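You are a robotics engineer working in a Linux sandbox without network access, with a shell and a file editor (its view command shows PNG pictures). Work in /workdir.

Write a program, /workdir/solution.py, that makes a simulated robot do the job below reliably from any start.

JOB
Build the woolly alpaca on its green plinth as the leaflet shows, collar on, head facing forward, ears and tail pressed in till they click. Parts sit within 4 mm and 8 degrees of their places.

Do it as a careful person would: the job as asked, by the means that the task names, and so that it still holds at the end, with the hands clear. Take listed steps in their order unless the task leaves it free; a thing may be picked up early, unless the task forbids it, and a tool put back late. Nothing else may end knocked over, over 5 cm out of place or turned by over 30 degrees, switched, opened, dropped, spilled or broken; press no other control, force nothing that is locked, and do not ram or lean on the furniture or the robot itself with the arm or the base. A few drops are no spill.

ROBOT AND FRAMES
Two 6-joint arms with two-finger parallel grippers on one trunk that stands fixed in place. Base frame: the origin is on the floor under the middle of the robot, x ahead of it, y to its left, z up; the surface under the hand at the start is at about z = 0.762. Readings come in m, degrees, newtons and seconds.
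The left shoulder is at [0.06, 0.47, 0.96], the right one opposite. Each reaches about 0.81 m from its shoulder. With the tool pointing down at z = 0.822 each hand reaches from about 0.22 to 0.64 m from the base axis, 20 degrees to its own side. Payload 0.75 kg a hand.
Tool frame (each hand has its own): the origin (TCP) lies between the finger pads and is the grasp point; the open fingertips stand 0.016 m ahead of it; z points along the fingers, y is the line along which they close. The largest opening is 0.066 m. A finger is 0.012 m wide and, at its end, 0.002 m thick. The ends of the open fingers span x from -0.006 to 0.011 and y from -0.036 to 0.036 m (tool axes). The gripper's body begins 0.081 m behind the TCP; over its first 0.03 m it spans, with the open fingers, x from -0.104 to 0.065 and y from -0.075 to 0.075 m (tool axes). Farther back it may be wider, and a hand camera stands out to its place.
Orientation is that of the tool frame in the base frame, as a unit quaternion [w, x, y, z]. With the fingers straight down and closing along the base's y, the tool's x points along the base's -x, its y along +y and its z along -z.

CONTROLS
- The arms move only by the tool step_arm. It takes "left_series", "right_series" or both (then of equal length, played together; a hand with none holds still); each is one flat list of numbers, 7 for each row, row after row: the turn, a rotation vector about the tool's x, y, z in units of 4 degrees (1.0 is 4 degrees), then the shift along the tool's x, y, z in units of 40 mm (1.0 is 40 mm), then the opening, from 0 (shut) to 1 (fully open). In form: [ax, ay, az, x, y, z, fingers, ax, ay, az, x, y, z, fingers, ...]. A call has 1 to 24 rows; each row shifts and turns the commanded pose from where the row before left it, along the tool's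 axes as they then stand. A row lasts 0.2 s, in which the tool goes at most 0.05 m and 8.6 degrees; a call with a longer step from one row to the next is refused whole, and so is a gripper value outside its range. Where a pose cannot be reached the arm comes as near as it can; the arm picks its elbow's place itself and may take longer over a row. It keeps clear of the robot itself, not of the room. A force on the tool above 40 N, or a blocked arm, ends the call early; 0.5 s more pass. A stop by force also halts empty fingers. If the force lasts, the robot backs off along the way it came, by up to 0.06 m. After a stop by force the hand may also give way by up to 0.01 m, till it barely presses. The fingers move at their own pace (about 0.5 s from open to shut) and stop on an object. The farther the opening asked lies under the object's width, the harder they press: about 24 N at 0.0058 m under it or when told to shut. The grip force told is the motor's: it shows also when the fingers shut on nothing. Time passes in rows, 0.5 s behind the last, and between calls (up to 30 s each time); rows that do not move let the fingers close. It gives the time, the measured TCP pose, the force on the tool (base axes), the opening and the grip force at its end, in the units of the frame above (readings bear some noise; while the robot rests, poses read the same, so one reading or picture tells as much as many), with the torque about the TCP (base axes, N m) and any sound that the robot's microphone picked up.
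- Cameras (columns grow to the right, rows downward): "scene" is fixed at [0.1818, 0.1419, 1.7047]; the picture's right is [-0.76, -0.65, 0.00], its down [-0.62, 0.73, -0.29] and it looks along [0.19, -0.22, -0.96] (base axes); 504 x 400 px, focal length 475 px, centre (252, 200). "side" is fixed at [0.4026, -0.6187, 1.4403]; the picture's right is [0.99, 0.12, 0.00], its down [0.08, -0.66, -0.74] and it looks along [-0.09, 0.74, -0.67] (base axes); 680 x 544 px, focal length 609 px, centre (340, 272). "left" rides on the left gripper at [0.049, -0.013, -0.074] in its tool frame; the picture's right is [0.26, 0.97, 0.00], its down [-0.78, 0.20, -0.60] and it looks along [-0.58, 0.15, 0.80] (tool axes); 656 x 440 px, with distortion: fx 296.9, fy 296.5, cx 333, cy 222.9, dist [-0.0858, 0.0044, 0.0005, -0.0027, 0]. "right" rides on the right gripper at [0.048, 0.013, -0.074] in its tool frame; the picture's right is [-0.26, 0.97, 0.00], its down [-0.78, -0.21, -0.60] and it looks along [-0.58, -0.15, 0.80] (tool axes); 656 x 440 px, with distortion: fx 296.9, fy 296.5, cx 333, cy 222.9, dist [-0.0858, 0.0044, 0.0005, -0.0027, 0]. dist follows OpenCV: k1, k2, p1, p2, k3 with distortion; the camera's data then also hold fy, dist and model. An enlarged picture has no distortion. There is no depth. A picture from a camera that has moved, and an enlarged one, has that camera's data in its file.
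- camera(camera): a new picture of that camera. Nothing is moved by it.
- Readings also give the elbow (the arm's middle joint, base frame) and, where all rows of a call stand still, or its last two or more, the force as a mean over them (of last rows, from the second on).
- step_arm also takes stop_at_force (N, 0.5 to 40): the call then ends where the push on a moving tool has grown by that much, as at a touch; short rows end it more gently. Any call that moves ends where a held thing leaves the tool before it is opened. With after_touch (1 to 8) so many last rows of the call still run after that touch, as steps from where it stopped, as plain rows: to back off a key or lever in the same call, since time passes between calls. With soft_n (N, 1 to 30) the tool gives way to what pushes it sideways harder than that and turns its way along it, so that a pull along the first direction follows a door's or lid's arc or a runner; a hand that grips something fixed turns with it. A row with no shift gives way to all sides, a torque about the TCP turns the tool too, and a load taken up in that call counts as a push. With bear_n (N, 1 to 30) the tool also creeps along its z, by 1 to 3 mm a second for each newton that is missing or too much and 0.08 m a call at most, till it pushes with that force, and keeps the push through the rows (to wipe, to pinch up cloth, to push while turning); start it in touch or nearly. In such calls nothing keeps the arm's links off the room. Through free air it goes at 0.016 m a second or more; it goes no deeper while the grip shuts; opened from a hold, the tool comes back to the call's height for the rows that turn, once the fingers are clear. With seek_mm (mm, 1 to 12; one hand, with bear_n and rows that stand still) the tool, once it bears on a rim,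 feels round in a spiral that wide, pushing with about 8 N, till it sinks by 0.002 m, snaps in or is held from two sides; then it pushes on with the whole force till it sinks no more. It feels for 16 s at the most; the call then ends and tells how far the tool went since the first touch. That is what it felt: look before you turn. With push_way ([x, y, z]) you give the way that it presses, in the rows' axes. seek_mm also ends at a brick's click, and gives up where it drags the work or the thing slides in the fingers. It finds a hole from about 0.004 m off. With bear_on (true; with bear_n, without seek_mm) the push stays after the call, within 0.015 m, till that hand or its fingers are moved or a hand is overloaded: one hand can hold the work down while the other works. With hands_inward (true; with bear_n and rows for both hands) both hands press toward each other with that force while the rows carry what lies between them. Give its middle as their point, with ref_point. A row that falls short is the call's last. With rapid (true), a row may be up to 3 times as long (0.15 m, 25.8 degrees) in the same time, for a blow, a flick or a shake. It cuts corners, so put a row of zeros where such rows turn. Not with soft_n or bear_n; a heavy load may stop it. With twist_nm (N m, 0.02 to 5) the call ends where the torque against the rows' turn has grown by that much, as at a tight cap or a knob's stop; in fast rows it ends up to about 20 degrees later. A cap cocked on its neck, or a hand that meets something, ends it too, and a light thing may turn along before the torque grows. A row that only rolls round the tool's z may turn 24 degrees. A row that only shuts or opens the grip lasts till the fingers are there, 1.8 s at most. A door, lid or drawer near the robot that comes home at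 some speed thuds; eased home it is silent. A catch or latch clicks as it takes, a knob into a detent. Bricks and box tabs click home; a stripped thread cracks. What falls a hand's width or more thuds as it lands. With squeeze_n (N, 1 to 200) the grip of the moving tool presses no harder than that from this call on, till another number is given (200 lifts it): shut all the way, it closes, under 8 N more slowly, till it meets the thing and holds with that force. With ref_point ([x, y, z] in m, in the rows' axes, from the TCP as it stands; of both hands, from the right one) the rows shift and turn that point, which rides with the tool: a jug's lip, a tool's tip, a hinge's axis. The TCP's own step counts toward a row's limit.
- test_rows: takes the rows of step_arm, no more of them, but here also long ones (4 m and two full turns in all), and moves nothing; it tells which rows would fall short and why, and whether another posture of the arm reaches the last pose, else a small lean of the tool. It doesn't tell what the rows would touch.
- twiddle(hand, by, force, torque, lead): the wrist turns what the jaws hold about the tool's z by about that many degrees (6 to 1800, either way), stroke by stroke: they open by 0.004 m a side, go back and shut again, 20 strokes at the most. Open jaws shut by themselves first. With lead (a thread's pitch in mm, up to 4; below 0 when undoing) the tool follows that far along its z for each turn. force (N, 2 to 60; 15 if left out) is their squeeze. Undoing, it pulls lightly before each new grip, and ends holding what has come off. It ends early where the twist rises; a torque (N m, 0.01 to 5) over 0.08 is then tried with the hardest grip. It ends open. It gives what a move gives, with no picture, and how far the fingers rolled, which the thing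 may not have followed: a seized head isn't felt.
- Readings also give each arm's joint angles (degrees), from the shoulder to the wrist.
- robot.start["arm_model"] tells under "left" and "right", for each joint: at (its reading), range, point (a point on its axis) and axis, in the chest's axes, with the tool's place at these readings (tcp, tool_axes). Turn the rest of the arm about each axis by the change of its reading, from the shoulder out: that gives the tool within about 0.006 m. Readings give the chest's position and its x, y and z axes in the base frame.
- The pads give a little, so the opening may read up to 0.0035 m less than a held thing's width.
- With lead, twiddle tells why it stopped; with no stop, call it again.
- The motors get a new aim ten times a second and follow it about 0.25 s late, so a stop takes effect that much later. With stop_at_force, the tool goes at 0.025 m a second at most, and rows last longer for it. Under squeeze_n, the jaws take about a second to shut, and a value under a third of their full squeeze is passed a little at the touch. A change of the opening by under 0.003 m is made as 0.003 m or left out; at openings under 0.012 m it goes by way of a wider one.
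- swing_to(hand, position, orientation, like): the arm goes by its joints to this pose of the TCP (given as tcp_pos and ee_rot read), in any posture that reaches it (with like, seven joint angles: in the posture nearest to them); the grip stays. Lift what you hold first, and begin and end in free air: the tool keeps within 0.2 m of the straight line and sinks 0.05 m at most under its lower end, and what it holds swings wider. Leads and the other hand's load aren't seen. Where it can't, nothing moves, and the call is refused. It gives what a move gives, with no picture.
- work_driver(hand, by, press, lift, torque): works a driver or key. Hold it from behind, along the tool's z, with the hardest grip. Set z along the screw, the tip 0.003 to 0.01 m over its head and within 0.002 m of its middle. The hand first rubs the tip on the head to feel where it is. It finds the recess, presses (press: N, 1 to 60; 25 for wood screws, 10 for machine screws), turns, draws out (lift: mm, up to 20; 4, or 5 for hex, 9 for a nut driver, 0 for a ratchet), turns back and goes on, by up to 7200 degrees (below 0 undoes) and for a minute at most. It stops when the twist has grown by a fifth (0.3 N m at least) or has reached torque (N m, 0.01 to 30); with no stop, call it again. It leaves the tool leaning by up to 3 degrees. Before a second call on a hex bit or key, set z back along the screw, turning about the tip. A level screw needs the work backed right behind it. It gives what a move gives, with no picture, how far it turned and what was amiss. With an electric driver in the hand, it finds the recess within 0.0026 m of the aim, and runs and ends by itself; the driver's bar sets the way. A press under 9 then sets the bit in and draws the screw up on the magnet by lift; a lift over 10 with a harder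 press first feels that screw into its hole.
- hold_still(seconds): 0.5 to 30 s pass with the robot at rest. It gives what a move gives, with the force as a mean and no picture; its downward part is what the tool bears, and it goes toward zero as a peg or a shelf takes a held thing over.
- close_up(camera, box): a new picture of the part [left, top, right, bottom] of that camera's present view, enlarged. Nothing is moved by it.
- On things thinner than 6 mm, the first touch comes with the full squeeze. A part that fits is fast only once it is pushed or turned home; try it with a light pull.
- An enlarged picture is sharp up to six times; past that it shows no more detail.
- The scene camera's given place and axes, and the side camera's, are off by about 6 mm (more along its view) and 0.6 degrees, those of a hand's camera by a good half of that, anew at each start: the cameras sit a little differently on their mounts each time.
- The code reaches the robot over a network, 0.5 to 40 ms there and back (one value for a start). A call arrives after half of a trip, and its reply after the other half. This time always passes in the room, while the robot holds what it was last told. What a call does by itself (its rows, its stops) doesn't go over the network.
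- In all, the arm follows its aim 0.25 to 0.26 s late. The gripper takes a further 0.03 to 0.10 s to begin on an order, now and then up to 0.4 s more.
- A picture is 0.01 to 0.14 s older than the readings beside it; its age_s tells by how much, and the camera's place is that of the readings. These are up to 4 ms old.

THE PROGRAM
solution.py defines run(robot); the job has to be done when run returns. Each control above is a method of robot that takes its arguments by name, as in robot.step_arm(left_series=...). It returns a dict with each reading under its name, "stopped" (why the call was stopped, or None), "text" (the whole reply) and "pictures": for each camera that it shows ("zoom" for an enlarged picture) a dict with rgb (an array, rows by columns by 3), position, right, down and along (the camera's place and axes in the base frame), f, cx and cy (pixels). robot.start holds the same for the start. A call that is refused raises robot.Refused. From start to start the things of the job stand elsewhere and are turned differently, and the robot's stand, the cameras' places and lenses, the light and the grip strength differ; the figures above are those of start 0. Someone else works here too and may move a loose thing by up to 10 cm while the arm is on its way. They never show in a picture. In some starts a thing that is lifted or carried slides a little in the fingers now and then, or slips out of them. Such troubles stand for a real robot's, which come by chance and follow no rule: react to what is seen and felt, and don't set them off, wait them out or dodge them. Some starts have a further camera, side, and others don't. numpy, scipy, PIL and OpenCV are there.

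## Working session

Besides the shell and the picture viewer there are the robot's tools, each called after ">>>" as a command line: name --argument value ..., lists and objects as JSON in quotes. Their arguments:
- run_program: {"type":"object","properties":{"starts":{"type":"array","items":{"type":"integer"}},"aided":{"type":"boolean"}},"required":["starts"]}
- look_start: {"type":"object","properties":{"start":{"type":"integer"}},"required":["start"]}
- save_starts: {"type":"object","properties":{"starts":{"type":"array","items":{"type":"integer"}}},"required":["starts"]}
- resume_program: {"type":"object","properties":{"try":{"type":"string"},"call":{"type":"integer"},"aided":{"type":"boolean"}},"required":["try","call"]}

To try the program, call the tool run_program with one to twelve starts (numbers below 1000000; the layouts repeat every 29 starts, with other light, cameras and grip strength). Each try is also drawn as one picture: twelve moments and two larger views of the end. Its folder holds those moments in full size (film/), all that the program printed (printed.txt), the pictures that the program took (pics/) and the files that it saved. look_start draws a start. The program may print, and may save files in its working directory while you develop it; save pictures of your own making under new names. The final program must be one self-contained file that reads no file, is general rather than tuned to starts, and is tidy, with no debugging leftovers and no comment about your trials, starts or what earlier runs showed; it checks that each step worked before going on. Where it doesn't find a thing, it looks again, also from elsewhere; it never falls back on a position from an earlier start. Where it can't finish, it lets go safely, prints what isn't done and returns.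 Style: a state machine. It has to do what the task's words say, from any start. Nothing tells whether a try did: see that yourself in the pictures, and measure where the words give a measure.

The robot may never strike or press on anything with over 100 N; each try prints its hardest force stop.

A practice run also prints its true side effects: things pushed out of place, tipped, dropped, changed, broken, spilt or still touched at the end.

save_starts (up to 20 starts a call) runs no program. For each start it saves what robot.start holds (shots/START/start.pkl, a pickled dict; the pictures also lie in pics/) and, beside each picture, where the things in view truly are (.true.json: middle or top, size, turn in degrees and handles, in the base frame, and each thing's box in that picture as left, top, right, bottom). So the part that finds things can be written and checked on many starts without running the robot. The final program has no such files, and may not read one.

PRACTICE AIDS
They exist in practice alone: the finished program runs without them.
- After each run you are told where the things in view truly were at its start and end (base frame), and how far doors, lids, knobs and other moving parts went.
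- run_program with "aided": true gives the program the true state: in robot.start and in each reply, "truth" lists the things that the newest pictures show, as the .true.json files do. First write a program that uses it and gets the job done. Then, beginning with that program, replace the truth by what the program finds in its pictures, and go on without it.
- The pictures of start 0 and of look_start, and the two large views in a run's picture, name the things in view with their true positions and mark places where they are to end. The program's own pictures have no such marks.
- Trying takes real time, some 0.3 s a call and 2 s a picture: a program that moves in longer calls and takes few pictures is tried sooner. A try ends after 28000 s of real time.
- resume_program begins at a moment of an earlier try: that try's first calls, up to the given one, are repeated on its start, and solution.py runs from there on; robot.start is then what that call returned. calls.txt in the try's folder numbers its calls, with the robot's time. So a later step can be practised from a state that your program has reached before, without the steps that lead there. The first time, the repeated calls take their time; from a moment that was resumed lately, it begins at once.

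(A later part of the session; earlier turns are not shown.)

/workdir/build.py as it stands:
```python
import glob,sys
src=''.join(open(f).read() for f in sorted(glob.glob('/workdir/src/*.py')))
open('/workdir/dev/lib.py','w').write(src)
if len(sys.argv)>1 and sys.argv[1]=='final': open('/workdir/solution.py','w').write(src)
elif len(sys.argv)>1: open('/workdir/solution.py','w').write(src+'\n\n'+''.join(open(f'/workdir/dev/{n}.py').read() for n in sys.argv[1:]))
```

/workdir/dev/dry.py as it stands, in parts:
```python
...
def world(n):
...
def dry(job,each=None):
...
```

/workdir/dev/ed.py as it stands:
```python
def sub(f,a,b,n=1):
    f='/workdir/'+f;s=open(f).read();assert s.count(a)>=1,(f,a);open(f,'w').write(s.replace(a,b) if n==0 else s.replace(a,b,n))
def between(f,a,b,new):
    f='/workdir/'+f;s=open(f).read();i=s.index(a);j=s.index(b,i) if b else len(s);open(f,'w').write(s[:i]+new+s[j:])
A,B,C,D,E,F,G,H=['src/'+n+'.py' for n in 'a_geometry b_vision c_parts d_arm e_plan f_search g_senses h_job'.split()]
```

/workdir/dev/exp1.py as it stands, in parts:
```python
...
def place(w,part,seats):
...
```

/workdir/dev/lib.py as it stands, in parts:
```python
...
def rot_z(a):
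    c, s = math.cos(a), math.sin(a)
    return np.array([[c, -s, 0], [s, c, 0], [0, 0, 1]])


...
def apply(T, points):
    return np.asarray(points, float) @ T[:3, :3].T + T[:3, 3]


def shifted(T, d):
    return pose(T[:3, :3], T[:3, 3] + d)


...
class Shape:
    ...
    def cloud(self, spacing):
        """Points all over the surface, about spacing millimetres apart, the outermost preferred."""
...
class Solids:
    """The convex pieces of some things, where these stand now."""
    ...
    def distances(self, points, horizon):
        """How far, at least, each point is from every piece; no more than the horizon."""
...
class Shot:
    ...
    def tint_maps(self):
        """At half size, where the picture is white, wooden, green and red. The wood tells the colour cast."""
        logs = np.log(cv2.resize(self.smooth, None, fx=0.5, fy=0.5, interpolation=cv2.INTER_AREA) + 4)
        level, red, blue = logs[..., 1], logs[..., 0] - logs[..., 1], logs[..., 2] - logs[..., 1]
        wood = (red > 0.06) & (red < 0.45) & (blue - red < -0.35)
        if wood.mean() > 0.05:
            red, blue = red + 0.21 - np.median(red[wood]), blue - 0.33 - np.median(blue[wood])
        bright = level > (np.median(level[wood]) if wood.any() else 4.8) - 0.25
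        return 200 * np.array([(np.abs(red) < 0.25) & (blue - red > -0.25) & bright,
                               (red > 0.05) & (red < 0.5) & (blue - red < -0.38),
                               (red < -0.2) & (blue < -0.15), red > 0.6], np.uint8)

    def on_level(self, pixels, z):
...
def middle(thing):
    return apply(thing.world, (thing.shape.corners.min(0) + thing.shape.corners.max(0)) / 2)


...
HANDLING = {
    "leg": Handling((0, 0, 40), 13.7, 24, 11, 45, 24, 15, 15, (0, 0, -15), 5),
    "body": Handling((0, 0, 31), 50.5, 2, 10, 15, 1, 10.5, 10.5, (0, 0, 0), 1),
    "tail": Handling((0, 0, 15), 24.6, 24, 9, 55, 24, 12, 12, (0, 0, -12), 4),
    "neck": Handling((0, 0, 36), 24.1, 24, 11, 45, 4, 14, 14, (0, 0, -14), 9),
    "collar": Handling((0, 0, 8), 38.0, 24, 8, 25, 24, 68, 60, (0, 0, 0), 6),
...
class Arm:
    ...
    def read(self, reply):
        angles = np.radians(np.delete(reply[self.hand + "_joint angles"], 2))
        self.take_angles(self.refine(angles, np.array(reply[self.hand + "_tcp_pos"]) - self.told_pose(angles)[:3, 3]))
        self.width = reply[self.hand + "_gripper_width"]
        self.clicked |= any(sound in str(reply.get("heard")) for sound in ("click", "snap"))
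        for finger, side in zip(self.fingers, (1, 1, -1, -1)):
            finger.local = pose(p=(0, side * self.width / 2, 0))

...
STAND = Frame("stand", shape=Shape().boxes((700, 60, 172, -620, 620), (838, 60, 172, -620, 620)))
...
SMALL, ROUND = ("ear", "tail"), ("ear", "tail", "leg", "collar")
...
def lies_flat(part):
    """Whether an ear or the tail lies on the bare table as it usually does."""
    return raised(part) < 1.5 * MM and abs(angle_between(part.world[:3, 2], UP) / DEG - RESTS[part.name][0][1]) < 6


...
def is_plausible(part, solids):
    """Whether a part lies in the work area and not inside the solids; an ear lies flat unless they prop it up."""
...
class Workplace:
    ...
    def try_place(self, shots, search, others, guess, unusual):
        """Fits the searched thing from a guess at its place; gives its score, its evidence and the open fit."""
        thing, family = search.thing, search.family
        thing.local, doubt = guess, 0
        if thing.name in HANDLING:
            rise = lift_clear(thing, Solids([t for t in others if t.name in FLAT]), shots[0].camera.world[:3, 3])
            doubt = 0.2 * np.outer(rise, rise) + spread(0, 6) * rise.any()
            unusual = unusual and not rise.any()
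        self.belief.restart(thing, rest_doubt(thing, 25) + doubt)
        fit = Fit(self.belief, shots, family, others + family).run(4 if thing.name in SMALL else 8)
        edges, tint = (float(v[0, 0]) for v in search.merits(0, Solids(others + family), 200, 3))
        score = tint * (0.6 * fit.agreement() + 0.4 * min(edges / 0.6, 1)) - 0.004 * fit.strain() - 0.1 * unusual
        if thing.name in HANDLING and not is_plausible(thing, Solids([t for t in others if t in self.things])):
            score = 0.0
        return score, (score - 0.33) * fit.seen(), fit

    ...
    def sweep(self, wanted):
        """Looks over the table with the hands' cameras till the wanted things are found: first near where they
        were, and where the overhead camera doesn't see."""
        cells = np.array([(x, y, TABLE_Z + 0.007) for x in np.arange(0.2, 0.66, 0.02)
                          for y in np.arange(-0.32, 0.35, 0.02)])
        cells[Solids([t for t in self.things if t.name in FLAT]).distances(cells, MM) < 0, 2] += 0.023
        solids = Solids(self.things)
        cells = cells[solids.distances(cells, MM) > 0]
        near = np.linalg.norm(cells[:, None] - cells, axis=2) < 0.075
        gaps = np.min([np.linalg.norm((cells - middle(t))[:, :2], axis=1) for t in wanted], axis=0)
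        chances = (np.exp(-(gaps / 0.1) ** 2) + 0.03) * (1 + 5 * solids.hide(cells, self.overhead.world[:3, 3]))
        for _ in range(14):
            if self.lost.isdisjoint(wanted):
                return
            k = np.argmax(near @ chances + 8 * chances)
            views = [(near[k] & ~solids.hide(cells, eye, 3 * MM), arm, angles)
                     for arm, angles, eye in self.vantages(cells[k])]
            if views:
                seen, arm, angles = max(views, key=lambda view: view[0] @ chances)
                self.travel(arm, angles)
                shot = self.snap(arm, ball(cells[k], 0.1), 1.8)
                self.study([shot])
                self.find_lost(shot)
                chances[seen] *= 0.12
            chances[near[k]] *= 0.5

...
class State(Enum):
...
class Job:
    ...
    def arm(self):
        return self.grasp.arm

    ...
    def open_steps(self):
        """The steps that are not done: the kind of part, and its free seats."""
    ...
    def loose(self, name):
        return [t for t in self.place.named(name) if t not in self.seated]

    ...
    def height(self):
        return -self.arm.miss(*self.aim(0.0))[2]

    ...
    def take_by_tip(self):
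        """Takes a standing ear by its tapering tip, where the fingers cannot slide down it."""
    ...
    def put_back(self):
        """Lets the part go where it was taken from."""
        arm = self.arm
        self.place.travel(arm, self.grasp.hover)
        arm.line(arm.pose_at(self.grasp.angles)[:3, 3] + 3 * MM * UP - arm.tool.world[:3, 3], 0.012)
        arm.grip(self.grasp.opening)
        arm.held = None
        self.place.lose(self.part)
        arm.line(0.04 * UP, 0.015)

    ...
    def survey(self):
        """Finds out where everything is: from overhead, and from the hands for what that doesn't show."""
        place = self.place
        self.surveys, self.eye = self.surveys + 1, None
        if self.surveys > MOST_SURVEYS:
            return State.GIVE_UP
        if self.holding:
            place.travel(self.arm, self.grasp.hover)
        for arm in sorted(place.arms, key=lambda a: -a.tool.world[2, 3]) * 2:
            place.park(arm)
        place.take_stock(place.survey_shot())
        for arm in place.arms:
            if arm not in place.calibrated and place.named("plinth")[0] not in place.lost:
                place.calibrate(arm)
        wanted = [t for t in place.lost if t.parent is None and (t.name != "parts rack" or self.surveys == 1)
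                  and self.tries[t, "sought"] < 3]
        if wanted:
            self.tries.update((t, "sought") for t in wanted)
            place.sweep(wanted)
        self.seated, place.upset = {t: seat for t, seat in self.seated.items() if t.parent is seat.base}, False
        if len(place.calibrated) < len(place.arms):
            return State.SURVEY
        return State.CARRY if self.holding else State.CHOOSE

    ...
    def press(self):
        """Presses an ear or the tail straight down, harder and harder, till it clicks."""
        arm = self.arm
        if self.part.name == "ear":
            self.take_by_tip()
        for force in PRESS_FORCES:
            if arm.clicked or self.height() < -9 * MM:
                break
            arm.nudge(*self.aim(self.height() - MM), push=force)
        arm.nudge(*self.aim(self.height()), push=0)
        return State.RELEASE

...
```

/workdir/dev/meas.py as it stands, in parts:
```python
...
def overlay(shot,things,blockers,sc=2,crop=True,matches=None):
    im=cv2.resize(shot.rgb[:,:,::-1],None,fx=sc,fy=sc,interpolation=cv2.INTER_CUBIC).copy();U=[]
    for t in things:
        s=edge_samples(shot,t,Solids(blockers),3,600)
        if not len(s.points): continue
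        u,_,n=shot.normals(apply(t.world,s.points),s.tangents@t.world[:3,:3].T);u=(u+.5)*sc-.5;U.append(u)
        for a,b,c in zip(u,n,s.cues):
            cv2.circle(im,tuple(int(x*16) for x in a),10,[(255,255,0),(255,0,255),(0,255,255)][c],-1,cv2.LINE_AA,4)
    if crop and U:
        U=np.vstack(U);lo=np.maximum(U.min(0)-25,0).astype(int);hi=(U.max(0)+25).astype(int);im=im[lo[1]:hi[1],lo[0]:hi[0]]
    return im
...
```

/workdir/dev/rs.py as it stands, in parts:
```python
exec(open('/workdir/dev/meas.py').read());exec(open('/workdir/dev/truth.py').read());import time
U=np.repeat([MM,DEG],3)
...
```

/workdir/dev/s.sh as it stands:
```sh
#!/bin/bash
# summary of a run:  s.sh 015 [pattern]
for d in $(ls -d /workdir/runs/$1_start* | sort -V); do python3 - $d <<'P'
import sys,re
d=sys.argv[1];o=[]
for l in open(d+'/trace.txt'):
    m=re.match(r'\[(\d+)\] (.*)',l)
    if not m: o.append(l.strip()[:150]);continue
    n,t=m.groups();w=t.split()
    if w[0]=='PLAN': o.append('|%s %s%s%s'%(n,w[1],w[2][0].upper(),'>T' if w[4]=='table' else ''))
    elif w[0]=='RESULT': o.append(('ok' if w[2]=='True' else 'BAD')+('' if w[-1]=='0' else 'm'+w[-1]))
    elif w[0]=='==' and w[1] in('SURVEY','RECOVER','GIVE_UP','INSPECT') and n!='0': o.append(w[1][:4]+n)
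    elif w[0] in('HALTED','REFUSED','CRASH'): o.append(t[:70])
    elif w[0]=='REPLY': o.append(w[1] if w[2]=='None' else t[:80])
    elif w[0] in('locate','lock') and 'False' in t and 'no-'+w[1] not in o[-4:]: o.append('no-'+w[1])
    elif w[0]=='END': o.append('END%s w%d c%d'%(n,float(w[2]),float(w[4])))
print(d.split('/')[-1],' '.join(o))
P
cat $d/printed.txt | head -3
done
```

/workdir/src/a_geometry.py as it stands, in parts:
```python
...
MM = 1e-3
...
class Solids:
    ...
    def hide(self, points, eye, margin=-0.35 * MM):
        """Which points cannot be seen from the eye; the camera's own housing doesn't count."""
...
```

```bash
cd /workdir && python3 - <<'E'
exec(open('dev/ed.py').read())
sub(B,"(red < -0.2) & (blue < -0.15), red > 0.6], np.uint8)","(red < -0.2) & (blue < -0.15),\n                               (red > 0.6) | (red > 0.35) & (blue > -0.1)], np.uint8)")
sub('dev/meas.py',"im=cv2.resize(shot.rgb[:,:,::-1],","im=cv2.resize(np.clip(shot.rgb[:,:,::-1],0,255).astype(np.uint8),")
E
python3 build.py; python3 dev/stitch.py 22_101; sed -n 1,430p src/e_plan.py
```

```text
22_101 leafle=0.99 plinth=0.93 body=0.76 leg ra=0.86 parts =0.92 head=0.96 collar=0.94 neck=0.94 tail=0.74 ear=0.76 ear=0.61


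# ----------------------------------------------------------------------------------------------
# Planning: grasps, ways through the air, and places to watch from
# ----------------------------------------------------------------------------------------------

STAND = Frame("stand", shape=Shape().boxes((700, 60, 172, -620, 620), (838, 60, 172, -620, 620)))
ROOM = 0.03
TIP_CORNERS = np.array([(x, y, 16.0) for x in (-1.5, 8.7) for y in (-1, 1)]) * MM
SHUT_TIPS = np.vstack([tip.cloud(4.5) for tip, _ in FINGER_SHAPES.values()])
FOLDED = np.radians([(-35, -43, 0, 0, 0, 0), (0, 0, 124, 0, 0, 0)])
TILTS = np.arange(-105, 106, 7.5) * DEG

Hold = namedtuple("Hold", "pose grip width")
Grasp = namedtuple("Grasp", "arm hold opening angles hover")
Setting = namedtuple("Setting", "seat turn opening angles hover")
TABLE = Frame("table")


@lru_cache(maxsize=64)
def hand_points(palm, opening):
    """Points on a hand (tool frame), and the room that each wants around it."""
    parts = [(palm.cloud(15), 7 * MM)]
    for side, (tip, root) in FINGER_SHAPES.items():
        offset = np.array([0, side * opening / 2, 0])
        parts += [(tip.cloud(4.5) + offset, 0.0), (root.cloud(10) + offset, 2.5 * MM)]
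    return np.vstack([p for p, _ in parts]), np.concatenate([np.full(len(p), room) for p, room in parts])


def clearance(arm, angles, opening, solids, load=None, tips=True):
    """The room left around the arm at these readings; load is points of a held part in the tool frame."""
    points, wanted = hand_points(arm.tool.shape, round(opening, 3))
    if load is not None:
        points, wanted = np.vstack([points, load]), np.concatenate([wanted, np.zeros(len(load))])
    _, fore, tool, _ = arm.linkage.links(angles + arm.linkage.errors)
    forearm = apply(arm.shoulder.local @ fore, FOREARM_SHAPE.cloud(35))
    points = np.vstack([apply(arm.shoulder.local @ tool @ arm.tool.local, points), forearm])
    wanted = np.concatenate([wanted, np.full(len(forearm), 10 * MM)])
    height = points[:, 2] - TABLE_Z - wanted
    if not tips:
        height = height[wanted > 0]
    return min((solids.distances(points, ROOM + 10 * MM) - wanted).min(), height.min(), ROOM)


def posture_cost(angles):
    """Grows toward the stretched arm, the straight wrist and the far-rolled forearm."""
    _, _, elbow, roll, pitch, spin = np.abs(angles) / DEG
    if elbow < 23 or pitch < 9 or spin > 168:
        return math.inf
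    return (max(50 - elbow, 0) / 20) ** 2 + (max(28 - pitch, 0) / 13) ** 2 + (roll / 75) ** 2 + 0.3 * (spin / 180) ** 2


def best_posture(arm, T):
    """The cost and the readings of the best posture for T; those in which the arm has failed before cost more."""
    options = [(posture_cost(q) + 1.5 * sum(np.abs(q - failed).max() < 12 * DEG for failed in arm.failures), q)
               for q in arm.postures(T)]
    return min(options, key=lambda pair: pair[0], default=(math.inf, None))


def crowding(room):
    return math.inf if room < 0.6 * MM else 3 * max(1 - room / (7 * MM), 0) ** 2


def way_out(arm, T, angles, opening, solids, least, load=None, way=UP):
    """The least room on the straight way out from T, and the readings where the hand is well clear."""
    room, hover = ROOM, None
    for rise in np.arange(0, least + 0.065, 0.011):
        angles = arm.posture_near(shifted(T, rise * way), angles)
        if angles is None or angles[2] < 17 * DEG:
            break
        here = clearance(arm, angles, opening, solids, load if rise >= least else None, tips=rise > 0)
        room = min(room, here)
        if room < -2.5 * MM:
            break
        if rise >= least:
            hover = angles
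            if here > 14 * MM:
                break
    return (room, hover) if hover is not None else (-math.inf, None)


def seat_pose(seat, turn=0.0):
    return seat.base.world @ seat.local @ pose(rot_z(turn))


def lowest_tip(T, width):
    """How high above the table the lower of the fingertips is, opened around something that wide."""
    return apply(T, TIP_CORNERS * (1, (width / 2 + 5), 1))[:, 2].min() - TABLE_Z


def make_hold(place, R, grip, width, depth, least=2.0):
    """The hold, with the tool turned by R, of a part that is at the place; None if the table keeps the fingertips
    from reaching the least depth."""
    grip, downward = np.array(grip) * MM, -(place[:3, :3] @ R)[2, 2]
    spare = lowest_tip(place @ pose(R, grip - R @ FINGERTIP), width) - 1.5 * MM
    depth = min(depth * MM, spare / max(downward, 0.05))
    if depth < least * MM or downward < -0.1:
        return None
    return Hold(pose(R, grip - R @ (FINGERTIP - (0.12 * depth, 0, depth))), grip, width)


def tilt_cost(handling, tilt):
    return ((abs(tilt) / DEG - handling.tilt) / 30) ** 2 + min(max(-tilt / (20 * DEG), 0), 1.5)


def usual_holds(part):
    """The holds in which a part is set into the alpaca: cost, a key for those that are alike there, and hold."""
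    handling, upward = HANDLING[part.name], part.world[2, :3]
    spins = [(k * 2 * math.pi / handling.spins, 0.0) for k in range(handling.spins)]
    if handling.spins > 4 and abs(upward[2]) < 0.8:
        spins = [(heading(upward) + side + lean * DEG, (lean / 12) ** 2)
                 for side in (0, math.pi) for lean in (0, 10, -10, 20, -20, 30, -30)]
    for (spin, lean_cost), tilt in itertools.product(spins, TILTS):
        hold = make_hold(part.world, rot_z(spin) @ rot_y(-tilt) @ DOWN, handling.grip, handling.width, handling.depth)
        if hold:
            yield tilt_cost(handling, tilt) + lean_cost, (tilt, spin * (handling.turns <= 4)), hold


def moving_holds(part):
    """The holds in which a part can be moved about on the table, likewise."""
    R = part.world[:3, :3]
    found = [(0.3 * cost + max(1 + (R @ hold.pose[:3, 2])[2], 0), hold) for cost, _, hold in usual_holds(part)]
    level = rot_z(heading(R[2]) * (part.name in ROUND + ("neck",) and abs(R[2, 2]) < 0.98))
    for (grip, width, line), side in itertools.product(OTHER_PINCHES.get(part.name, ()), (1, -1)):
        closing, depth = side * level @ line, HANDLING[part.name].depth
        down = unit((R[2] @ closing) * closing - R[2])
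        for tilt in np.arange(-48, 49, 6) * DEG if abs(R[2] @ closing) < 0.5 else ():
            turned = np.c_[cross(closing, down), closing, down] @ rot_y(tilt)
            hold = make_hold(part.world, turned, level @ grip, width, depth, 0.5)
            found.append((2.2 + tilt ** 2 + 2 * closing[2] ** 2 + 3 * (R[2] @ closing) ** 2 + 3 / width, hold))
    return [(cost, key, hold) for key, (cost, hold) in enumerate(found) if hold]


def righting_rolls(part):
    """For a body or head that has rolled over: how it is stood on an edge, to fall a quarter turn toward upright."""
    upward = part.world[2, :3]
    if part.name not in ("body", "head") or abs(upward[1]) < 0.7 and upward[2] > -0.7:
        return []
    return [125, -125] if upward[2] <= -0.7 else [math.copysign(35, upward[1])]


def toppled(part):
    """The rest into which a part falls that stands on an edge."""
    T, corners = part.world, apply(part.world, part.shape.corners)
    roll, edge = math.atan2(T[2, 1], T[2, 2]), corners[np.argmin(corners[:, 2])]
    fall = wrap(roll, math.pi / 2)
    spot = edge + rot_exp(-fall * T[:3, 0]) @ (apply(T, hub(part)) - edge)
    return resting(part, (roll - fall) / DEG, 0, heading(T[:3, 0]), spot)


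class Planner:
    """Weighs the ways to take one part and set it into a seat, among things that stand still.
    With leeway it makes do with that much less room than usual; with less than none, its grasps have some to spare."""

    def __init__(self, part, things, arms, leeway=0.0):
        self.part, self.handling, self.arms, self.leeway = part, HANDLING[part.name], arms, leeway
        self.held = any(arm.held is part for arm in arms)
        self.others, self.grasps = [t for t in things if t is not part], {}
        self.around, self.all = Solids(self.others + [STAND]), Solids(self.others + [STAND, part])

    def try_grasp(self, arm, hold, angles):
        best, T = (math.inf, None), self.part.world @ hold.pose
        for gap in (11, 7, 4.5, 2.5):
            opening = min((hold.width + 2 * gap) * MM, FULL_OPENING)
            floor = crowding(gap * MM + self.leeway) + 0.02 * (11 - gap)
            if floor >= best[0]:
                break
            room, hover = way_out(arm, T, angles, opening, self.all, 0.03)
            cost = max(crowding(room + self.leeway), floor)
            if cost < best[0]:
                best = cost, Grasp(arm, hold, opening, angles, hover)
        return best

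    def tool_for(self, hold, seat, turn):
        """Where the tool lets go of the part; one that has shifted in the fingers may be let go a little high."""
        return shifted(seat_pose(seat, turn) @ hold.pose, self.held * (6 if seat.base is TABLE else 2.5) * MM * UP)

    def try_setting(self, arm, hold, seat, turn, angles):
        best, T = (math.inf, None), self.tool_for(hold, seat, turn)
        load = apply(inverse(hold.pose), self.part.shape.cloud(6))
        least = 0.02 if seat.base is TABLE else (self.handling.travel + 8) * MM
        for gap in (5, 2.5):
            opening = min((hold.width + 2 * gap) * MM, FULL_OPENING)
            room, hover = way_out(arm, T, angles, opening, self.around, least, load)
            if seat.name == "edge":
                room = min(room, way_out(arm, T, angles, opening, self.around, 0.04, way=-T[:3, 2])[0])
            cost = crowding(room + max(self.leeway, 0)) + 0.15 * (5 - gap)
            if cost < best[0]:
                best = cost, Setting(seat, turn, opening, angles, hover)
            if room > 5 * MM:
                break
        return best

    def turns(self, arm, hold, seats):
        """The reachable ways to have the part in a seat, with their postures' costs."""
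        found = []
        for seat, turn in itertools.product(seats, np.arange(self.handling.turns) * 2 * math.pi / self.handling.turns):
            T = self.tool_for(hold, seat, turn)
            cost, angles = best_posture(arm, T)
            spare = lowest_tip(T, hold.width) if cost < 8 else 0
            if spare > 0:
                found.append((cost + self.held * max(2 - spare / (3.5 * MM), 0), seat, turn, angles))
        return sorted(found, key=lambda option: option[0])

    def setting(self, arm, hold, seats, limit=math.inf):
        """The cost and the best setting of the part held so."""
        best = limit, None
        for cost, seat, turn, angles in self.turns(arm, hold, seats):
            if cost >= best[0]:
                break
            extra, setting = self.try_setting(arm, hold, seat, turn, angles)
            if cost + extra < best[0]:
                best = cost + extra, setting
        return best

    def reachable(self, holds):
        """The holds that an arm reaches, cheapest first."""
        found = []
        for (wish, key, hold), arm in itertools.product(holds, self.arms):
            cost, angles = best_posture(arm, self.part.world @ hold.pose)
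            if cost < 8:
                found.append((0.6 * cost + wish, arm, key, hold, angles))
        return sorted(found, key=lambda option: option[0])

    def plan(self, holds, seats, limit):
        """The cost, grasp and setting of the best way; the last two are None if none is under the limit."""
        best, least = (limit, None, None), {}
        for cost, arm, key, hold, angles in holds:
            if cost + least.get((arm, key), 0) >= best[0]:
                continue
            if (arm, id(hold)) not in self.grasps:
                self.grasps[arm, id(hold)] = self.try_grasp(arm, hold, angles)
            extra, grasp = self.grasps[arm, id(hold)]
            if cost + extra + least.get((arm, key), 0) < best[0]:
                least[arm, key], setting = self.setting(arm, hold, seats, best[0] - cost - extra)
                if setting:
                    best = cost + extra + least[arm, key], grasp, setting
        return best

    def direct(self, seats, limit=12.0):
        self.grasps = {}
        return self.plan(self.reachable(usual_holds(self.part)), seats, limit)

    def easiest(self, limit):
        """The cost of the easiest way to lift the part, or the limit."""
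        for cost, arm, _, hold, angles in self.reachable(moving_holds(self.part)):
            if cost < limit:
                limit = min(limit, cost + self.try_grasp(arm, hold, angles)[0])
        return limit

    def suitable(self, seats):
        """The holds that suit a seat wherever the part lies now: cost, arm and hold."""
        found, handling = [], self.handling
        for arm, tilt in itertools.product(self.arms, TILTS[::2]):
            for spin in (0, math.pi):
                hold = make_hold(pose(p=2 * UP), rot_z(spin) @ rot_y(-tilt) @ DOWN, *handling[:2], handling.depth)
                if hold and (spin == 0 or handling.turns == 1):
                    cost = tilt_cost(handling, tilt)
                    cost += self.setting(arm, hold, seats, 8 - cost)[0]
                if hold and cost < 7.99:
                    found.append((cost, arm, hold))
        return found

    def put_down(self, arm, hold, spots):
        """A setting on the table for the part as it is held, in its usual rest if that can be."""
        for roll, pitch, _ in RESTS[self.part.name]:
            seats = [Seat("table", TABLE, resting(self.part, roll, pitch, yaw * DEG, spot))
                     for _, spot in spots for yaw in range(0, 360, 30)]
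            for k in range(0, len(seats), 12):
                setting = self.setting(arm, hold, seats[k:k + 12], 8)[1]
                if setting:
                    return setting
        return None

    def onward(self, place, suitable):
        """The cost of taking the part on from the place in one of the suitable holds."""
        planner = Planner(Frame(self.part.name, place, shape=self.part.shape), self.others, self.arms, self.leeway)
        ways, best = [], math.inf
        for wish, arm, hold in suitable:
            lowered = make_hold(place, hold.pose[:3, :3], *self.handling[:2], self.handling.depth)
            if lowered and (place @ hold.pose)[2, 2] < -0.65:
                cost, angles = best_posture(arm, place @ lowered.pose)
                ways.append((wish + 0.6 * cost, arm, lowered, angles))
        for cost, arm, hold, angles in sorted(ways, key=lambda way: way[0])[:6]:
            if cost < min(best, 8):
                best = min(best, cost + planner.try_grasp(arm, hold, angles)[0])
        return best

    def detour(self, seats, spots, later=None):
        """The best way to set the part down at one of the spots, so that it can go on to a seat from there:
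        now, or among the things that a later planner knows."""
        later = later or self
        suitable, stops = later.suitable(seats), []
        for (spot_cost, spot), yaw in itertools.product(spots, np.arange(0, 360, 15) * DEG):
            place = resting(self.part, *RESTS[self.part.name][0][:2], yaw, spot)
            cost = spot_cost + (later.onward(place, suitable) if seats else 0)
            edges = [Seat("edge", TABLE, resting(self.part, roll, 0, yaw, spot)) for roll in righting_rolls(self.part)]
            stops += [(min(cost, spot_cost + 4), seat) for seat in edges] or [(cost, Seat("table", TABLE, place))]
        self.grasps = {}
        holds, best = self.reachable(moving_holds(self.part)), (16.0, None, None)
        for onward, seat in sorted(stops, key=lambda pair: pair[0])[:300 if righting_rolls(self.part) else 60]:
            if 1.5 * onward < best[0] - 0.7:
                cost, grasp, setting = self.plan(holds, [seat], best[0] - 0.7 - 1.5 * onward)
                best = (cost + 1.5 * onward, grasp, setting) if grasp else best
        return best


class Shover(Planner):
    """Weighs the ways to push a part that no grasp reaches, with shut fingertips, to where there is more room."""

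    def crowded(self, shift):
        """How hemmed in the part is once it is shifted so: by anything beside it, and by tall things nearby."""
        points, spot = apply(self.part.world, self.part.shape.cloud(6)) + shift, middle(self.part) + shift
        return (4 - self.around.distances(points, 0.02).min() / 0.01
                - self.around.distances((spot + 0.11 * UP)[None], 0.1)[0] / 0.05)

    def slides(self, way):
        """The lengths by which the part can slide that way, amid the kit and no nearer to anything than it is."""
        points = apply(self.part.world, self.part.shape.cloud(4))
        least = self.around.distances(points, 3 * MM).min() - MM
        kit = [middle(t)[:2] for t in self.others + [self.part] if t.name in HANDLING or t.name in FLAT]
        kit = np.array(kit + [(0.26, 0.0), (0.58, 0.28)])
        for length in np.arange(0.015, 0.11, 0.015):
            spot = (middle(self.part) + length * way)[:2]
            if ((spot < kit.min(0) - MM).any() or (spot > kit.max(0) + MM).any()
                    or self.around.distances(points + length * way, 3 * MM).min() < least):
                return
            yield length

    def over_middle(self, R):
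        """The shut hand, turned by R, with its fingertips at the part's middle and just above what that lies on."""
        floor = max(apply(self.part.world, self.part.shape.corners)[:, 2].min(), TABLE_Z)
        return pose(R, (*(middle(self.part) - R @ FINGERTIP)[:2], floor + 2.5 * MM - (SHUT_TIPS @ R[2]).min()))

    def behind(self, T, way):
        """T drawn back against the way till it is just clear of the part, and how far from their ends the fingers
        then touch it."""
        backs = np.arange(np.linalg.norm(np.ptp(self.part.shape.corners, axis=0)) / 2 + 0.03, 0, -0.002)
        points = apply(T, SHUT_TIPS) - backs[:, None, None] * way
        gaps = Solids([self.part]).distances(points.reshape(-1, 3), 4 * MM).reshape(points.shape[:2])
        first = np.argmax(gaps.min(1) < 3 * MM)
        return shifted(T, -(backs[first] + 2 * MM) * way), FINGERTIP[2] - SHUT_TIPS[np.argmin(gaps[first]), 2]

    def pushes(self, hands, way):
        """For each length that the part can be pushed that way, the least cost and its grasp."""
        lengths, found = list(self.slides(way)), {}
        for wish, arm, T, aside in hands if lengths else ():
            if wish >= found.get(lengths[-1], (math.inf,))[0]:
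                break
            T, touch = self.behind(shifted(T, aside * cross(UP, way)), way)
            cost, angles = best_posture(arm, T)
            if cost > 8 or touch > 0.025:
                continue
            room, hover = way_out(arm, T, angles, 0, self.all, 0.03)
            grasp = Grasp(arm, Hold(inverse(self.part.world) @ T, hub(self.part) / MM, 0), 0.0, angles, hover)
            for length in lengths if room + self.leeway > 0 else ():
                onward = arm.posture_near(shifted(T, (length + 4 * MM) * way), angles)
                if onward is None or posture_cost(onward) > 8:
                    break
                room = min(room, clearance(arm, onward, 0, self.around, tips=False))
                cost = wish + (touch / 0.015) ** 2 + crowding(room + self.leeway)
                if cost < found.get(length, (math.inf,))[0]:
                    found[length] = cost, grasp
        return found

    def shove(self):
        """The cost, grasp and setting of the best push; the last two are None if no push gives more room."""
        hands, options, best = [], [], (math.inf, None, None)
        leans = [(0, 0)] + list(itertools.product(range(15, 76, 15), range(0, 360, 30)))
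        for (lean, bearing), spin, arm in itertools.product(leans, range(0, 360, 30), self.arms):
            T = self.over_middle(rot_z(bearing * DEG) @ rot_y(lean * DEG) @ rot_z(spin * DEG) @ DOWN)
            cost, angles = best_posture(arm, T)
            if cost < 4 and clearance(arm, angles, 0, self.around, tips=False) > -0.012:
                hands += [(0.6 * cost + (lean / 70) ** 2 + abs(aside) / 4, arm, T, aside * MM) for aside in (0, 5, -5)]
        hands.sort(key=lambda hand: hand[0])
        for way in (rot_z(a * DEG)[:, 0] for a in range(0, 360, 15)):
            options += [(0.5 * cost + self.crowded(length * way) + 15 * length, length * way, grasp)
                        for length, (cost, grasp) in self.pushes(hands, way).items()]
        for cost, shift, grasp in sorted(options, key=lambda option: option[0])[:40]:
            if cost < best[0]:
                pushed = Frame(self.part.name, shifted(self.part.world, shift), shape=self.part.shape)
                taking = Planner(pushed, self.others, self.arms, -MM).easiest(7)
                if cost + taking < best[0] and (taking < 7 or self.crowded(shift) < self.crowded(0) - 0.2):
                    best = cost + taking, grasp, Setting(Seat("shove", TABLE, pushed.local), 0, 0.0, grasp.angles, None)
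        return best


def way_room(arm, path, solids, load):
    """By how much the path has more room than it should: 2 cm, or less where it nears a tight end."""
    dense = np.vstack([np.linspace(a, b, 2 + int(np.abs((b - a) * (1, 1, 1, 0.4, 0.5, 0.25)).max() / (2.5 * DEG)))
                       for a, b in zip(path, path[1:])])
    places = np.array([arm.pose_at(q)[:3, 3] for q in dense])
    gone = np.concatenate([[0], np.cumsum(np.linalg.norm(np.diff(places, axis=0), axis=1))])
    first, last = (clearance(arm, q, arm.width, solids, load) for q in (path[0], path[-1]))
    wanted = np.minimum(np.minimum(first + 0.12 * gone, last + 0.12 * (gone[-1] - gone)) - 2.5 * MM, 0.02)
    worst = ROOM
    for angles, need in zip(dense, wanted):
        worst = min(worst, clearance(arm, angles, arm.width, solids, load) - need)
        if worst < -0.025:
            break
    return worst


def find_way(arm, goal, solids, load=None):
    """A path of readings to the goal, over things if need be, and its spare room."""
    start, halfway = arm.angles, (arm.angles + goal) / 2
    paths = [[goal]]
    for shoulder, elbow, waist in ((-5, 2, 0), (-11, 7, 0), (-18, 15, 0), (-16, 4, 0), (-28, 26, 0), (-28, 12, 0),
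                                   (-30, 30, -15), (-42, 38, -8), (-50, 36, -20)):
        lift = np.radians([waist, shoulder, elbow, 0, 0, 0])
        vias = ([halfway], [0.8 * start + 0.2 * goal], [0.2 * start + 0.8 * goal], [start, goal])
        paths += [[np.clip(q + lift, np.minimum(q, FOLDED[0]), np.maximum(q, FOLDED[1])) for q in via] + [goal]
                  for via in vias]
    best = None, -math.inf
    for path in paths:
        room = way_room(arm, [start] + path, solids, load)
        if room > best[1]:
            best = path, room
        if room >= 0:
            break
    return best


def viewing_pose(arm, target, bearing, elevation, distance, roll=0.0):
    """The tool's pose that has the target in the clear part of its camera's picture, seen along the bearing."""
    sight = rot_z(bearing) @ rot_y(elevation) @ np.array([1.0, 0, 0])
    frame = rot_z(bearing) @ rot_y(elevation - math.pi / 2) @ DOWN @ rot_z(roll)
    mount = arm.camera.local
    R = frame @ rot_between(mount[:3, :3] @ unit((0, -0.36, 1)), UP)
    return pose(R, target - distance * sight - R @ mount[:3, 3])
```

```bash
cd /workdir && bash dev/s.sh 022 | cut -c1-900; grep -n "left the tool" runs/022_start107/trace.txt | head; awk -F'[][]' '$2>=520 && $2<=580' runs/022_start107/trace.txt | cut -c1-170 | head -90
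```

```text
022_start100 |46 earR>T |79 legL ok |129 legL ok |178 legL ok |220 legL ok |277 bodyR ok |316 tailL snap ok |371 neckL ok |414 collarL ok |464 headR ok |500 earL snap ok |553 earR HALTED out of reach RECO569 SURV573 snap ok INSP630 END637 w1505 c241
022_start101 no-body no-collar no-False SURV47 SURV62 SURV76 SURV90 SURV104 SURV118 SURV132 GIVE144 END144 w1684 c867
Not done: leg, body, tail, neck, collar, head, ear
022_start102 |43 headL>T |70 legL ok |108 legL ok |151 legL ok |188 legL ok |229 bodyL ok |274 tailL HALTED out of reach RECO289 SURV292 snap ok |341 neckR ok |387 collarR ok |432 headL SURV434 SURV449 SURV464 SURV480 SURV496 SURV512 SURV528 SURV544 GIVE558 END558 w1415 c302
Not done: head, ear
022_start103 |43 headR>T |75 legL ok |112 legL ok |160 legL ok |203 legL ok |254 bodyR SURV257 |271 bodyL ok |306 tailR snap ok |353 neckR ok |401 collarL ok |450 headL ok |494 earR snap ok |541 earR snap ok INSP587 END593 w1476 c241
022_start104 |41 legL ok |80 legL ok |123 legL ok |164 legL ok |211 bodyR ok |247 tailR RECO252 SURV255 |270 tailR SURV273 no-tail |290 tailR |296 tailR |326 tailL SURV329 |343 tailL snap ok |391 neckR ok |433 collarR ok |473 headL>T |510 headR ok |549 earR snap ok |595 earL snap ok INSP656 END664 w1385 c188
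022_start105 |43 collarR>T SURV77 |91 legL ok |133 legL ok |182 legL ok |228 legL ok |276 bodyL ok |312 tailR snap okm1 |376 neckL ok |426 collarL ok |471 headL ok |508 earR BAD |579 earL snap ok |607 earL |648 earR snap ok INSP703 END710 w1714 c285
022_start106 |40 legL ok |80 legL ok |124 legL ok |165 legL ok |207 bodyL ok |243 tailR snap ok |291 neckR ok |333 collarR ok |378 headR ok |414 earR snap ok |462 earR snap ok INSP515 END522 w1172 c149
022_start107 no-ear |67 legL ok |113 legL ok |158 legL ok |204 legL ok |249 bodyL ok |287 tailR snap ok |342 neckR ok |386 collarL ok |439 headR>T |471 headL ok |507 earR snap REPLY None stopped in row 2 (right hand): the held thing left the tool; the comm HALTED stopped in row 2 (right hand): the held thing left the tool; th RECO557 SURV564 no-ear |584 earL BAD |613 earL BAD |642 earL BAD |673 earL ok SURV704 SURV720 SURV735 SURV750 SURV765 SURV780 SURV795 GIVE808 END808 w1805 c322
Not done: ear
697:[557] REPLY None stopped in row 2 (right hand): the held thing left the tool; the commanded pose is now the measured one
698:[557] HALTED stopped in row 2 (right hand): the held thing left the tool; the commanded pose is now the measured one
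[520]   n 0 [-1.1 -0.2 -1.3] -> [-2.   0.1 -0.6 -0.1  0.6  0.3] F [1. 0. 2.]
[521]   n 0 [-2.   0.1 -0.6] -> [ 1.4 -0.5  0.5 -0.1 -0.2 -0.4] F [1. 1. 0.]
[522]   n 0 [ 1.4 -0.5  0.5] -> [ 0.1 -0.  -0.3 -0.2  0.  -0.1] F [ 1.  0. -0.]
[522] settle True 4 [-0.1  0.2 -4.6] -> [ 0.1 -0.  -0.3 -0.2  0.  -0.1]
[522] == TAKE
[523] grip 0.00 10.80
[524]   n 0 [0. 0. 5.] -> [ 1.3  0.4  0.9 -0.1 -0.4  0.1] F [ 2.  1. -3.] h -187.4
[525]   n 0 [1.3 0.4 1.9] -> [ 0.9  0.5  0.4 -0.2 -0.2  0.1] F [ 0.  1. -2.] h -185.8
[527] study [527] *ear=0.89 [ 1.   1.1  2.2 -0.   0.1 -0.2] 0.0s
[527] == CARRY
[528] travel left [ 39.  -7. 109.  12.  34. -14.] err [ 0.3  0.2 -0.2 -0.7 -0.   1. ] 0.0s
[530] travel right [ 51.  39.  52.  11.  41. -10.] err [-0.1 -0.2  0.5 -0.3 -0.2  0.2] 0.2s
[530] == ALIGN
[532] study [531, 532] *ear=0.91 [-0.1  0.1  0.  -0.  -0.   0. ] [ 0.2  0.3 -0.5 -0.5  0.2  0. ] 0.1s
[533]   n None [-1.5  2.8 -5.8] -> [-0.2  1.3  0.8  0.3 -0.2  0.1] F [ 6.  6. -0.] h 16.2
[533] settle True 1 [-1.5  2.8 -5.8] -> [-0.2  1.3  0.8  0.3 -0.2  0.1]
[535] study [534, 535] *ear=0.89 [-0.  0.  0. -0. -0.  0.] [-0.1  0.2  0.1  0.  -0.1 -0. ] 0.0s
[536]   n None [-0.3  1.3 -3.6] -> [-0.1  0.5  0.4 -0.2  0.   0. ] F [ 0. -0.  1.] h 12.6
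[536] settle True 1 [-0.3  1.3 -3.6] -> [-0.1  0.5  0.4 -0.2  0.   0. ]
[536] == INSERT
[537]   n 0.01 [-0.1  0.5 -2.2] -> [-0.2 -0.2 -0.3  0.1 -0.2 -0.1] F [-4. -4. -1.] h 10.7
[538]   n 0.01 [-0.2 -0.2 -2.2] -> [-0.3 -0.2  1.5 -0.  -0.1  0. ] F [-1. -1.  0.] h 7.0
[539]   n 0.01 [-0.3 -0.2 -2.2] -> [-0.4  0.2  0.3  0.3 -0.2 -0. ] F [1. 0. 1.] h 4.5
[540]   n 0.01 [-0.4  0.2 -4. ] -> [ 0.5  0.4 -0.6 -0.2 -0.1 -0.2] F [4. 5. 1.] h 1.0
[541]   n 0.01 [ 0.5  0.4 -2. ] -> [ 0.2 -0.8 -3.2 -0.6  0.2 -0.3] F [-2. -2.  0.] h 2.2
[542]   n 0.81 [ 0.2 -0.8 -3.2] -> [-0.1  0.1 -2.2 -0.7  0.5 -0.2] F [5. 7. 2.] h 1.2
[543]   n 0.01 [-0.1  0.1 -2.2] -> [ 0.5 -0.1 -2.3 -0.9  0.2 -0.2] F [-3. -4.  1.] h 1.3
[544]   n 0.81 [ 0.5 -0.1 -2.3] -> [-0.1 -0.5 -2.1 -0.5  0.1 -0.3] F [-3. -4.  1.] h 1.1
[545]   n 1.61 [-0.1 -0.5 -2.1] -> [-1.  -1.  -1.9 -0.8  0.3 -0.2] F [2. 2. 7.] h 0.9
[545] == PRESS
[546] grip 22.40 22.70
[547]   n 0 [0. 0. 8.] -> [ 0.   0.8 -0.1  0.4  0.1 -0.2] F [ 3.  1. -2.] h 3.2
[548]   n 0 [0.  0.8 5.5] -> [ 0.1  0.4  0.1  0.1 -0.3  0.1] F [ 0.  1. -2.] h 8.7
[549]   n 0 [3.2 6.4 2.1] -> [ 0.9  1.2  0.2 -0.  -0.3 -0.5] F [-4. -5. -2.] h 10.5
[550]   n 0 [0.9 1.2 0.2] -> [-0.2 -0.6 -1.2 -0.5  0.  -0.7] F [-3. -4.  1.] h 11.9
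[551]   n 0 [-0.2 -0.6 -1.2] -> [-2.9  0.8 -0.6 -0.   0.   0.4] F [-4. -6. -2.] h 11.2
[552]   n 0 [-2.9  0.8 -0.6] -> [-0.2  0.1  0.4  0.3 -0.1 -0.5] F [1. 2. 0.] h 10.3
[552] settle True 4 [3.2 6.4 2.1] -> [-0.2  0.1  0.4  0.3 -0.1 -0.5]
[553] grip 0.00 6.20
[554]   n 6 [-1. -1. -1.] -> [-0.6  0.3 -0.9 -0.7  0.  -0.1] F [1. 1. 6.] h 0.8
[555]   n 11 [-0.6  0.3 -1. ] -> [-1.4  1.9 -0.6 -0.2  0.4  0.2] F [ 4.  5. 11.] h 0.4
[556] REPLY snap None
[556]   n 15 [-1.4  1.9 -1. ] -> [-1.2  1.8  0.3 -0.3 -0.4 -0.2] F [-1. -3. 15.] h -0.9
[557] REPLY None stopped in row 2 (right hand): the held thing left the tool; the commanded pose is now the measured one
[557] HALTED stopped in row 2 (right hand): the held thing left the tool; the commanded pose is now the measured one
[557] == RECOVER
[558] grip 0.00 0.00
[559]   n 0 [0. 0. 6.] -> [-1.3  1.3  1.4  0.1  0.3  0. ] F [ 5.  4. -0.]
[560]   n 0 [-1.3  1.3  6. ] -> [ 0.1  2.1  3.5  0.6 -0.4  0. ] F [-5. -5. -1.]
[561]   n 0 [0.1 2.1 4.8] -> [-0.5 -0.7  1.9  0.2  0.1 -0.4] F [-4. -5. -1.]
[562]   n 0 [-0.5 -0.7  1.9] -> [-0.3  0.1  5.4  0.3 -0.5 -0.1] F [ 6.  8. -0.]
[563]   n 0 [-0.3  0.1  5.4] -> [-0.9  0.8 -0.6  0.3 -0.1 -0. ] F [ 4.  4. -0.]
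[564] == SURVEY
[578] study [578] *plinth=0.96 *leg rack=0.78 *parts rack=0.85 [ 0.  0.  0.  0.  0. -0.] [ 0.2  0.2  0.   0.  -0.  -0. ] 0.3s
[578] socket ear True
[578] socket ear False
[578] locate ear 3 0.52 False [ 0.  0. 13.] tilt 0
[579] travel left [ 28.  56.  25.  19. 101. -81.] err [-0.  -0.5  0.7 -0.2 -0.5  0.2] 0.0s
[580] study [580]  0.1s
[580] socket ear False
[580] locate ear 3 0.45 False [ 0.  0. 13.] tilt 0
```

```bash
cd /workdir && python3 - <<'E'
exec(open('dev/ed.py').read())
sub(H,'''        arm = self.arm
        arm.failures.append(''','''        arm = self.arm
        if self.holding and arm.clicked and self.part.name in SMALL and self.height() < 0.015:
            return State.RELEASE
        arm.failures.append(''')
sub(H,'''        if self.part.name == "ear":
            self.take_by_tip()''','''        if self.part.name == "ear" and not arm.clicked:
            self.take_by_tip()''')
sub(G,'''        if thing.name in HANDLING and not is_plausible(''','''        score += 0.06 * (thing.name == "ear" and shots[0].camera is not self.overhead and lies_flat(thing))
        if thing.name in HANDLING and not is_plausible(''')
sub(G,'''        chances = (np.exp(-(gaps / 0.1) ** 2) + 0.03) * (1 + 5 * solids.hide(cells, self.overhead.world[:3, 3]))
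''','''        hidden = solids.hide(cells, self.overhead.world[:3, 3], 8 * MM)
        chances = (np.exp(-(gaps / 0.1) ** 2) + 0.03) * (1 + 5 * hidden) * self.random.uniform(0.5, 1.5, len(cells))
''')
sub(H,'''        if len(place.calibrated) < len(place.arms):
            return State.SURVEY''','''        if len(place.calibrated) < len(place.arms) or any(
                t in place.lost and t.name in HANDLING and self.tries[t, "sought"] < 2 for t in wanted):
            return State.SURVEY''')
E
grep -n "def hide" -A22 src/a_geometry.py; cat dev/dry.py; cat dev/p1.py
```

```text
304:    def hide(self, points, eye, margin=-0.35 * MM):
305-        """Which points cannot be seen from the eye; the camera's own housing doesn't count."""
306-        out = np.zeros(len(points), bool)
307-        rays, centres = points - eye, self.centres - eye
308-        lengths = np.linalg.norm(rays, axis=1)[:, None]
309-        along = rays @ centres.T / lengths
310-        nearest = np.clip(along, 0, lengths)
311-        crossed = (centres ** 2).sum(1) + nearest * (nearest - 2 * along) < (self.radii + abs(margin)) ** 2
312-        for k in np.nonzero(crossed.any(0))[0]:
313-            near = np.nonzero(crossed[:, k] & ~out)[0]
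314-            normals, offsets = self.planes[k]
315-            rate = rays[near] @ normals
316-            cut = (margin - offsets - eye @ normals) / np.where(np.abs(rate) < 1e-12, 1e-12, rate)
317-            enter = np.maximum(np.where(rate < 0, cut, 0).max(1), 0.02 / lengths[near, 0])
318-            leave = np.where(rate >= 0, cut, 1).min(1, initial=1)
319-            out[near[enter < leave]] = True
320-        return out
321-
322-    def distances(self, points, horizon):
323-        """How far, at least, each point is from every piece; no more than the horizon."""
324-        out = np.full(len(points), horizon)
325-        gaps = np.maximum(np.maximum(points.min(0) - self.centres, self.centres - points.max(0)), 0)
326-        close = np.nonzero(np.linalg.norm(gaps, axis=1) < self.radii + horizon)[0]
exec(open('/workdir/dev/rs.py').read())
def truth_of(n):
    T={}
    for c in ('scene','side','left','right'):
        f=f'/workdir/shots/{n}/pics/000_{c}.true.json'
        if os.path.exists(f):
            d=json.load(open(f));d=d if isinstance(d,list) else d.get('things',d)
            for t in d: T[t['name'],tuple(t['centre'])]=t
    return list(T.values())
def world(n):
    job=Job(R0(n));w=job.place;fr=from_truth(truth_of(n));used=set()
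    for t in w.kit:
        if t.name=='leg': w.lost.discard(t);continue
        f=[f for f in fr if f.name==t.name and f not in used]
        if not f: print('missing',t.name);continue
        used.add(f[0]);t.local=f[0].local;w.lost.discard(t)
    w.clutter=[f for f in fr if f.name=='clutter']
    for a in w.arms: a.set_angles(PARKED)
    w.calibrated=set(w.arms)
    return job,w
def dry(job,each=None):
    w=job.place;state=State.CHOOSE;out=[];t0=time.process_time()
    for k in range(200):
        if state is State.CHOOSE: state=job.choose()
        elif state is State.FORESEE: state=job.foresee();out.append('F') if state is State.REACH else 0
        elif state is State.EXAMINE: job.tries[job.part,'examined']+=1;state=State.CHOOSE;out.append('X')
        elif state is State.SURVEY: state=State.CHOOSE;out.append('S')
        elif state is State.SHOVE:
            p=job.part;d=(job.setting.seat.local-p.world)[:3,3];out.append('SHOVE(%s %.0fmm)'%(p.name,norm(d)/MM));p.local=job.setting.seat.local;state=State.CHOOSE
        elif state is State.REACH:
            p,s=job.part,job.setting;h=job.grasp.hold
            P=job.planner(p);c=P.try_grasp(job.arm,h,job.grasp.angles)[0]
            out.append('%s:%s%s%s%s'%(p.name,job.arm.hand[0],'>T' if s.seat.base is TABLE else '','(end)' if h.width==40 else '','[%.1f]'%c if c>1 else ''))
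            if s.seat.base is TABLE: p.parent,p.local=None,seat_pose(s.seat,s.turn)
            else: p.parent,p.local=s.seat.base,s.seat.local;job.seated[p]=s.seat
            if each: each(job,out)
            state=State.CHOOSE
        else: break
    return state,out,time.process_time()-t0
if __name__=='__main__' and len(sys.argv)>1:
    for n in map(int,sys.argv[1:]):
        job,w=world(n);s,o,t=dry(job);print(n,s.name,' '.join(o),'%.0fs'%t,flush=True)
exec(open('/workdir/dev/rs.py').read())
for a,name in (((22,102,464),'head'),((22,107,720),'ear')):
    job,w,shots,t=restore(*a)
    part=[p for p in w.named(name) if p.parent is None][0];t0=time.time()
    c,g,s=Shover(part,w.things,w.arms).shove()
    print(c,time.time()-t0)
    if g:
        T=part.world@g.hold.pose
        print(g.arm.hand,middle(part)/MM,(s.seat.local-part.world)[:3,3]/MM,'tip',apply(T,FINGERTIP)/MM,T[:3,:3].round(2),np.degrees(g.angles))
        part.local=s.seat.local;n,seats=job.open_steps()[0];print([ (o[0],o[2].seat.name) for o in job.options(n,seats) if o[1]][:1])
```

```bash
cd /workdir && python3 build.py tools && cp -r src old/src_023 && cat > dev/mc.py <<'E'
import sys,copy
args=sys.argv[1:];sys.argv=sys.argv[:1]
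exec(open('/workdir/dev/dry.py').read())
def save(job): return ({t:(t.parent,t.local) for t in job.place.kit},dict(job.seated),Counter(job.tries),dict(job.within_reach),job.part,job.grasp,job.setting)
def load(job,s):
    for t,(p,l) in s[0].items(): t.parent,t.local=p,l
    job.seated,job.tries,job.within_reach=dict(s[1]),Counter(s[2]),dict(s[3]);job.part,job.grasp,job.setting=s[4:]
class Stop(Exception): pass
for n in map(int,args):
    rng=np.random.default_rng(n);job,w=world(n);states=[]
    def each(job,out):
        if job.part in job.seated and job.part.name!='leg' or len(job.seated)==4: states.append(save(job))
    s,o,t=dry(job,each);print(n,s.name,' '.join(o),flush=True)
    for st in states[:-1]:
        load(job,st);name=job.open_steps()[0][0];part=job.loose(name)[0]
        if part.parent is not None: continue
        S=Solids([t for t in w.things if t is not part]+[STAND]);P=part.local
        for k in range(200):
            d=rot_z(rng.uniform(0,7))[:,0]*rng.uniform(.04,.1);part.local=shifted(P,d);m=middle(part)
            if S.distances(apply(part.world,part.shape.cloud(4)),.03).min()>.008 and .21<m[0]<.63 and -.22<m[1]<.33: break
        cnt=len(job.seated);log=[]
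        def each2(job,out):
            log[:]=out
            if part in job.seated: raise Stop
        t0=time.process_time()
        try: s,o,t=dry(job,each2);r=s.name
        except Stop: r='ok';o=log
        print('   ',n,name,(m/MM).round(),r,' '.join(o),'%.0fs'%(time.process_time()-t0),flush=True)
E
nohup nice -n 19 python3 dev/mc.py $(seq 0 28) > mc.txt 2>&1 &
```

```text
(no output)
```

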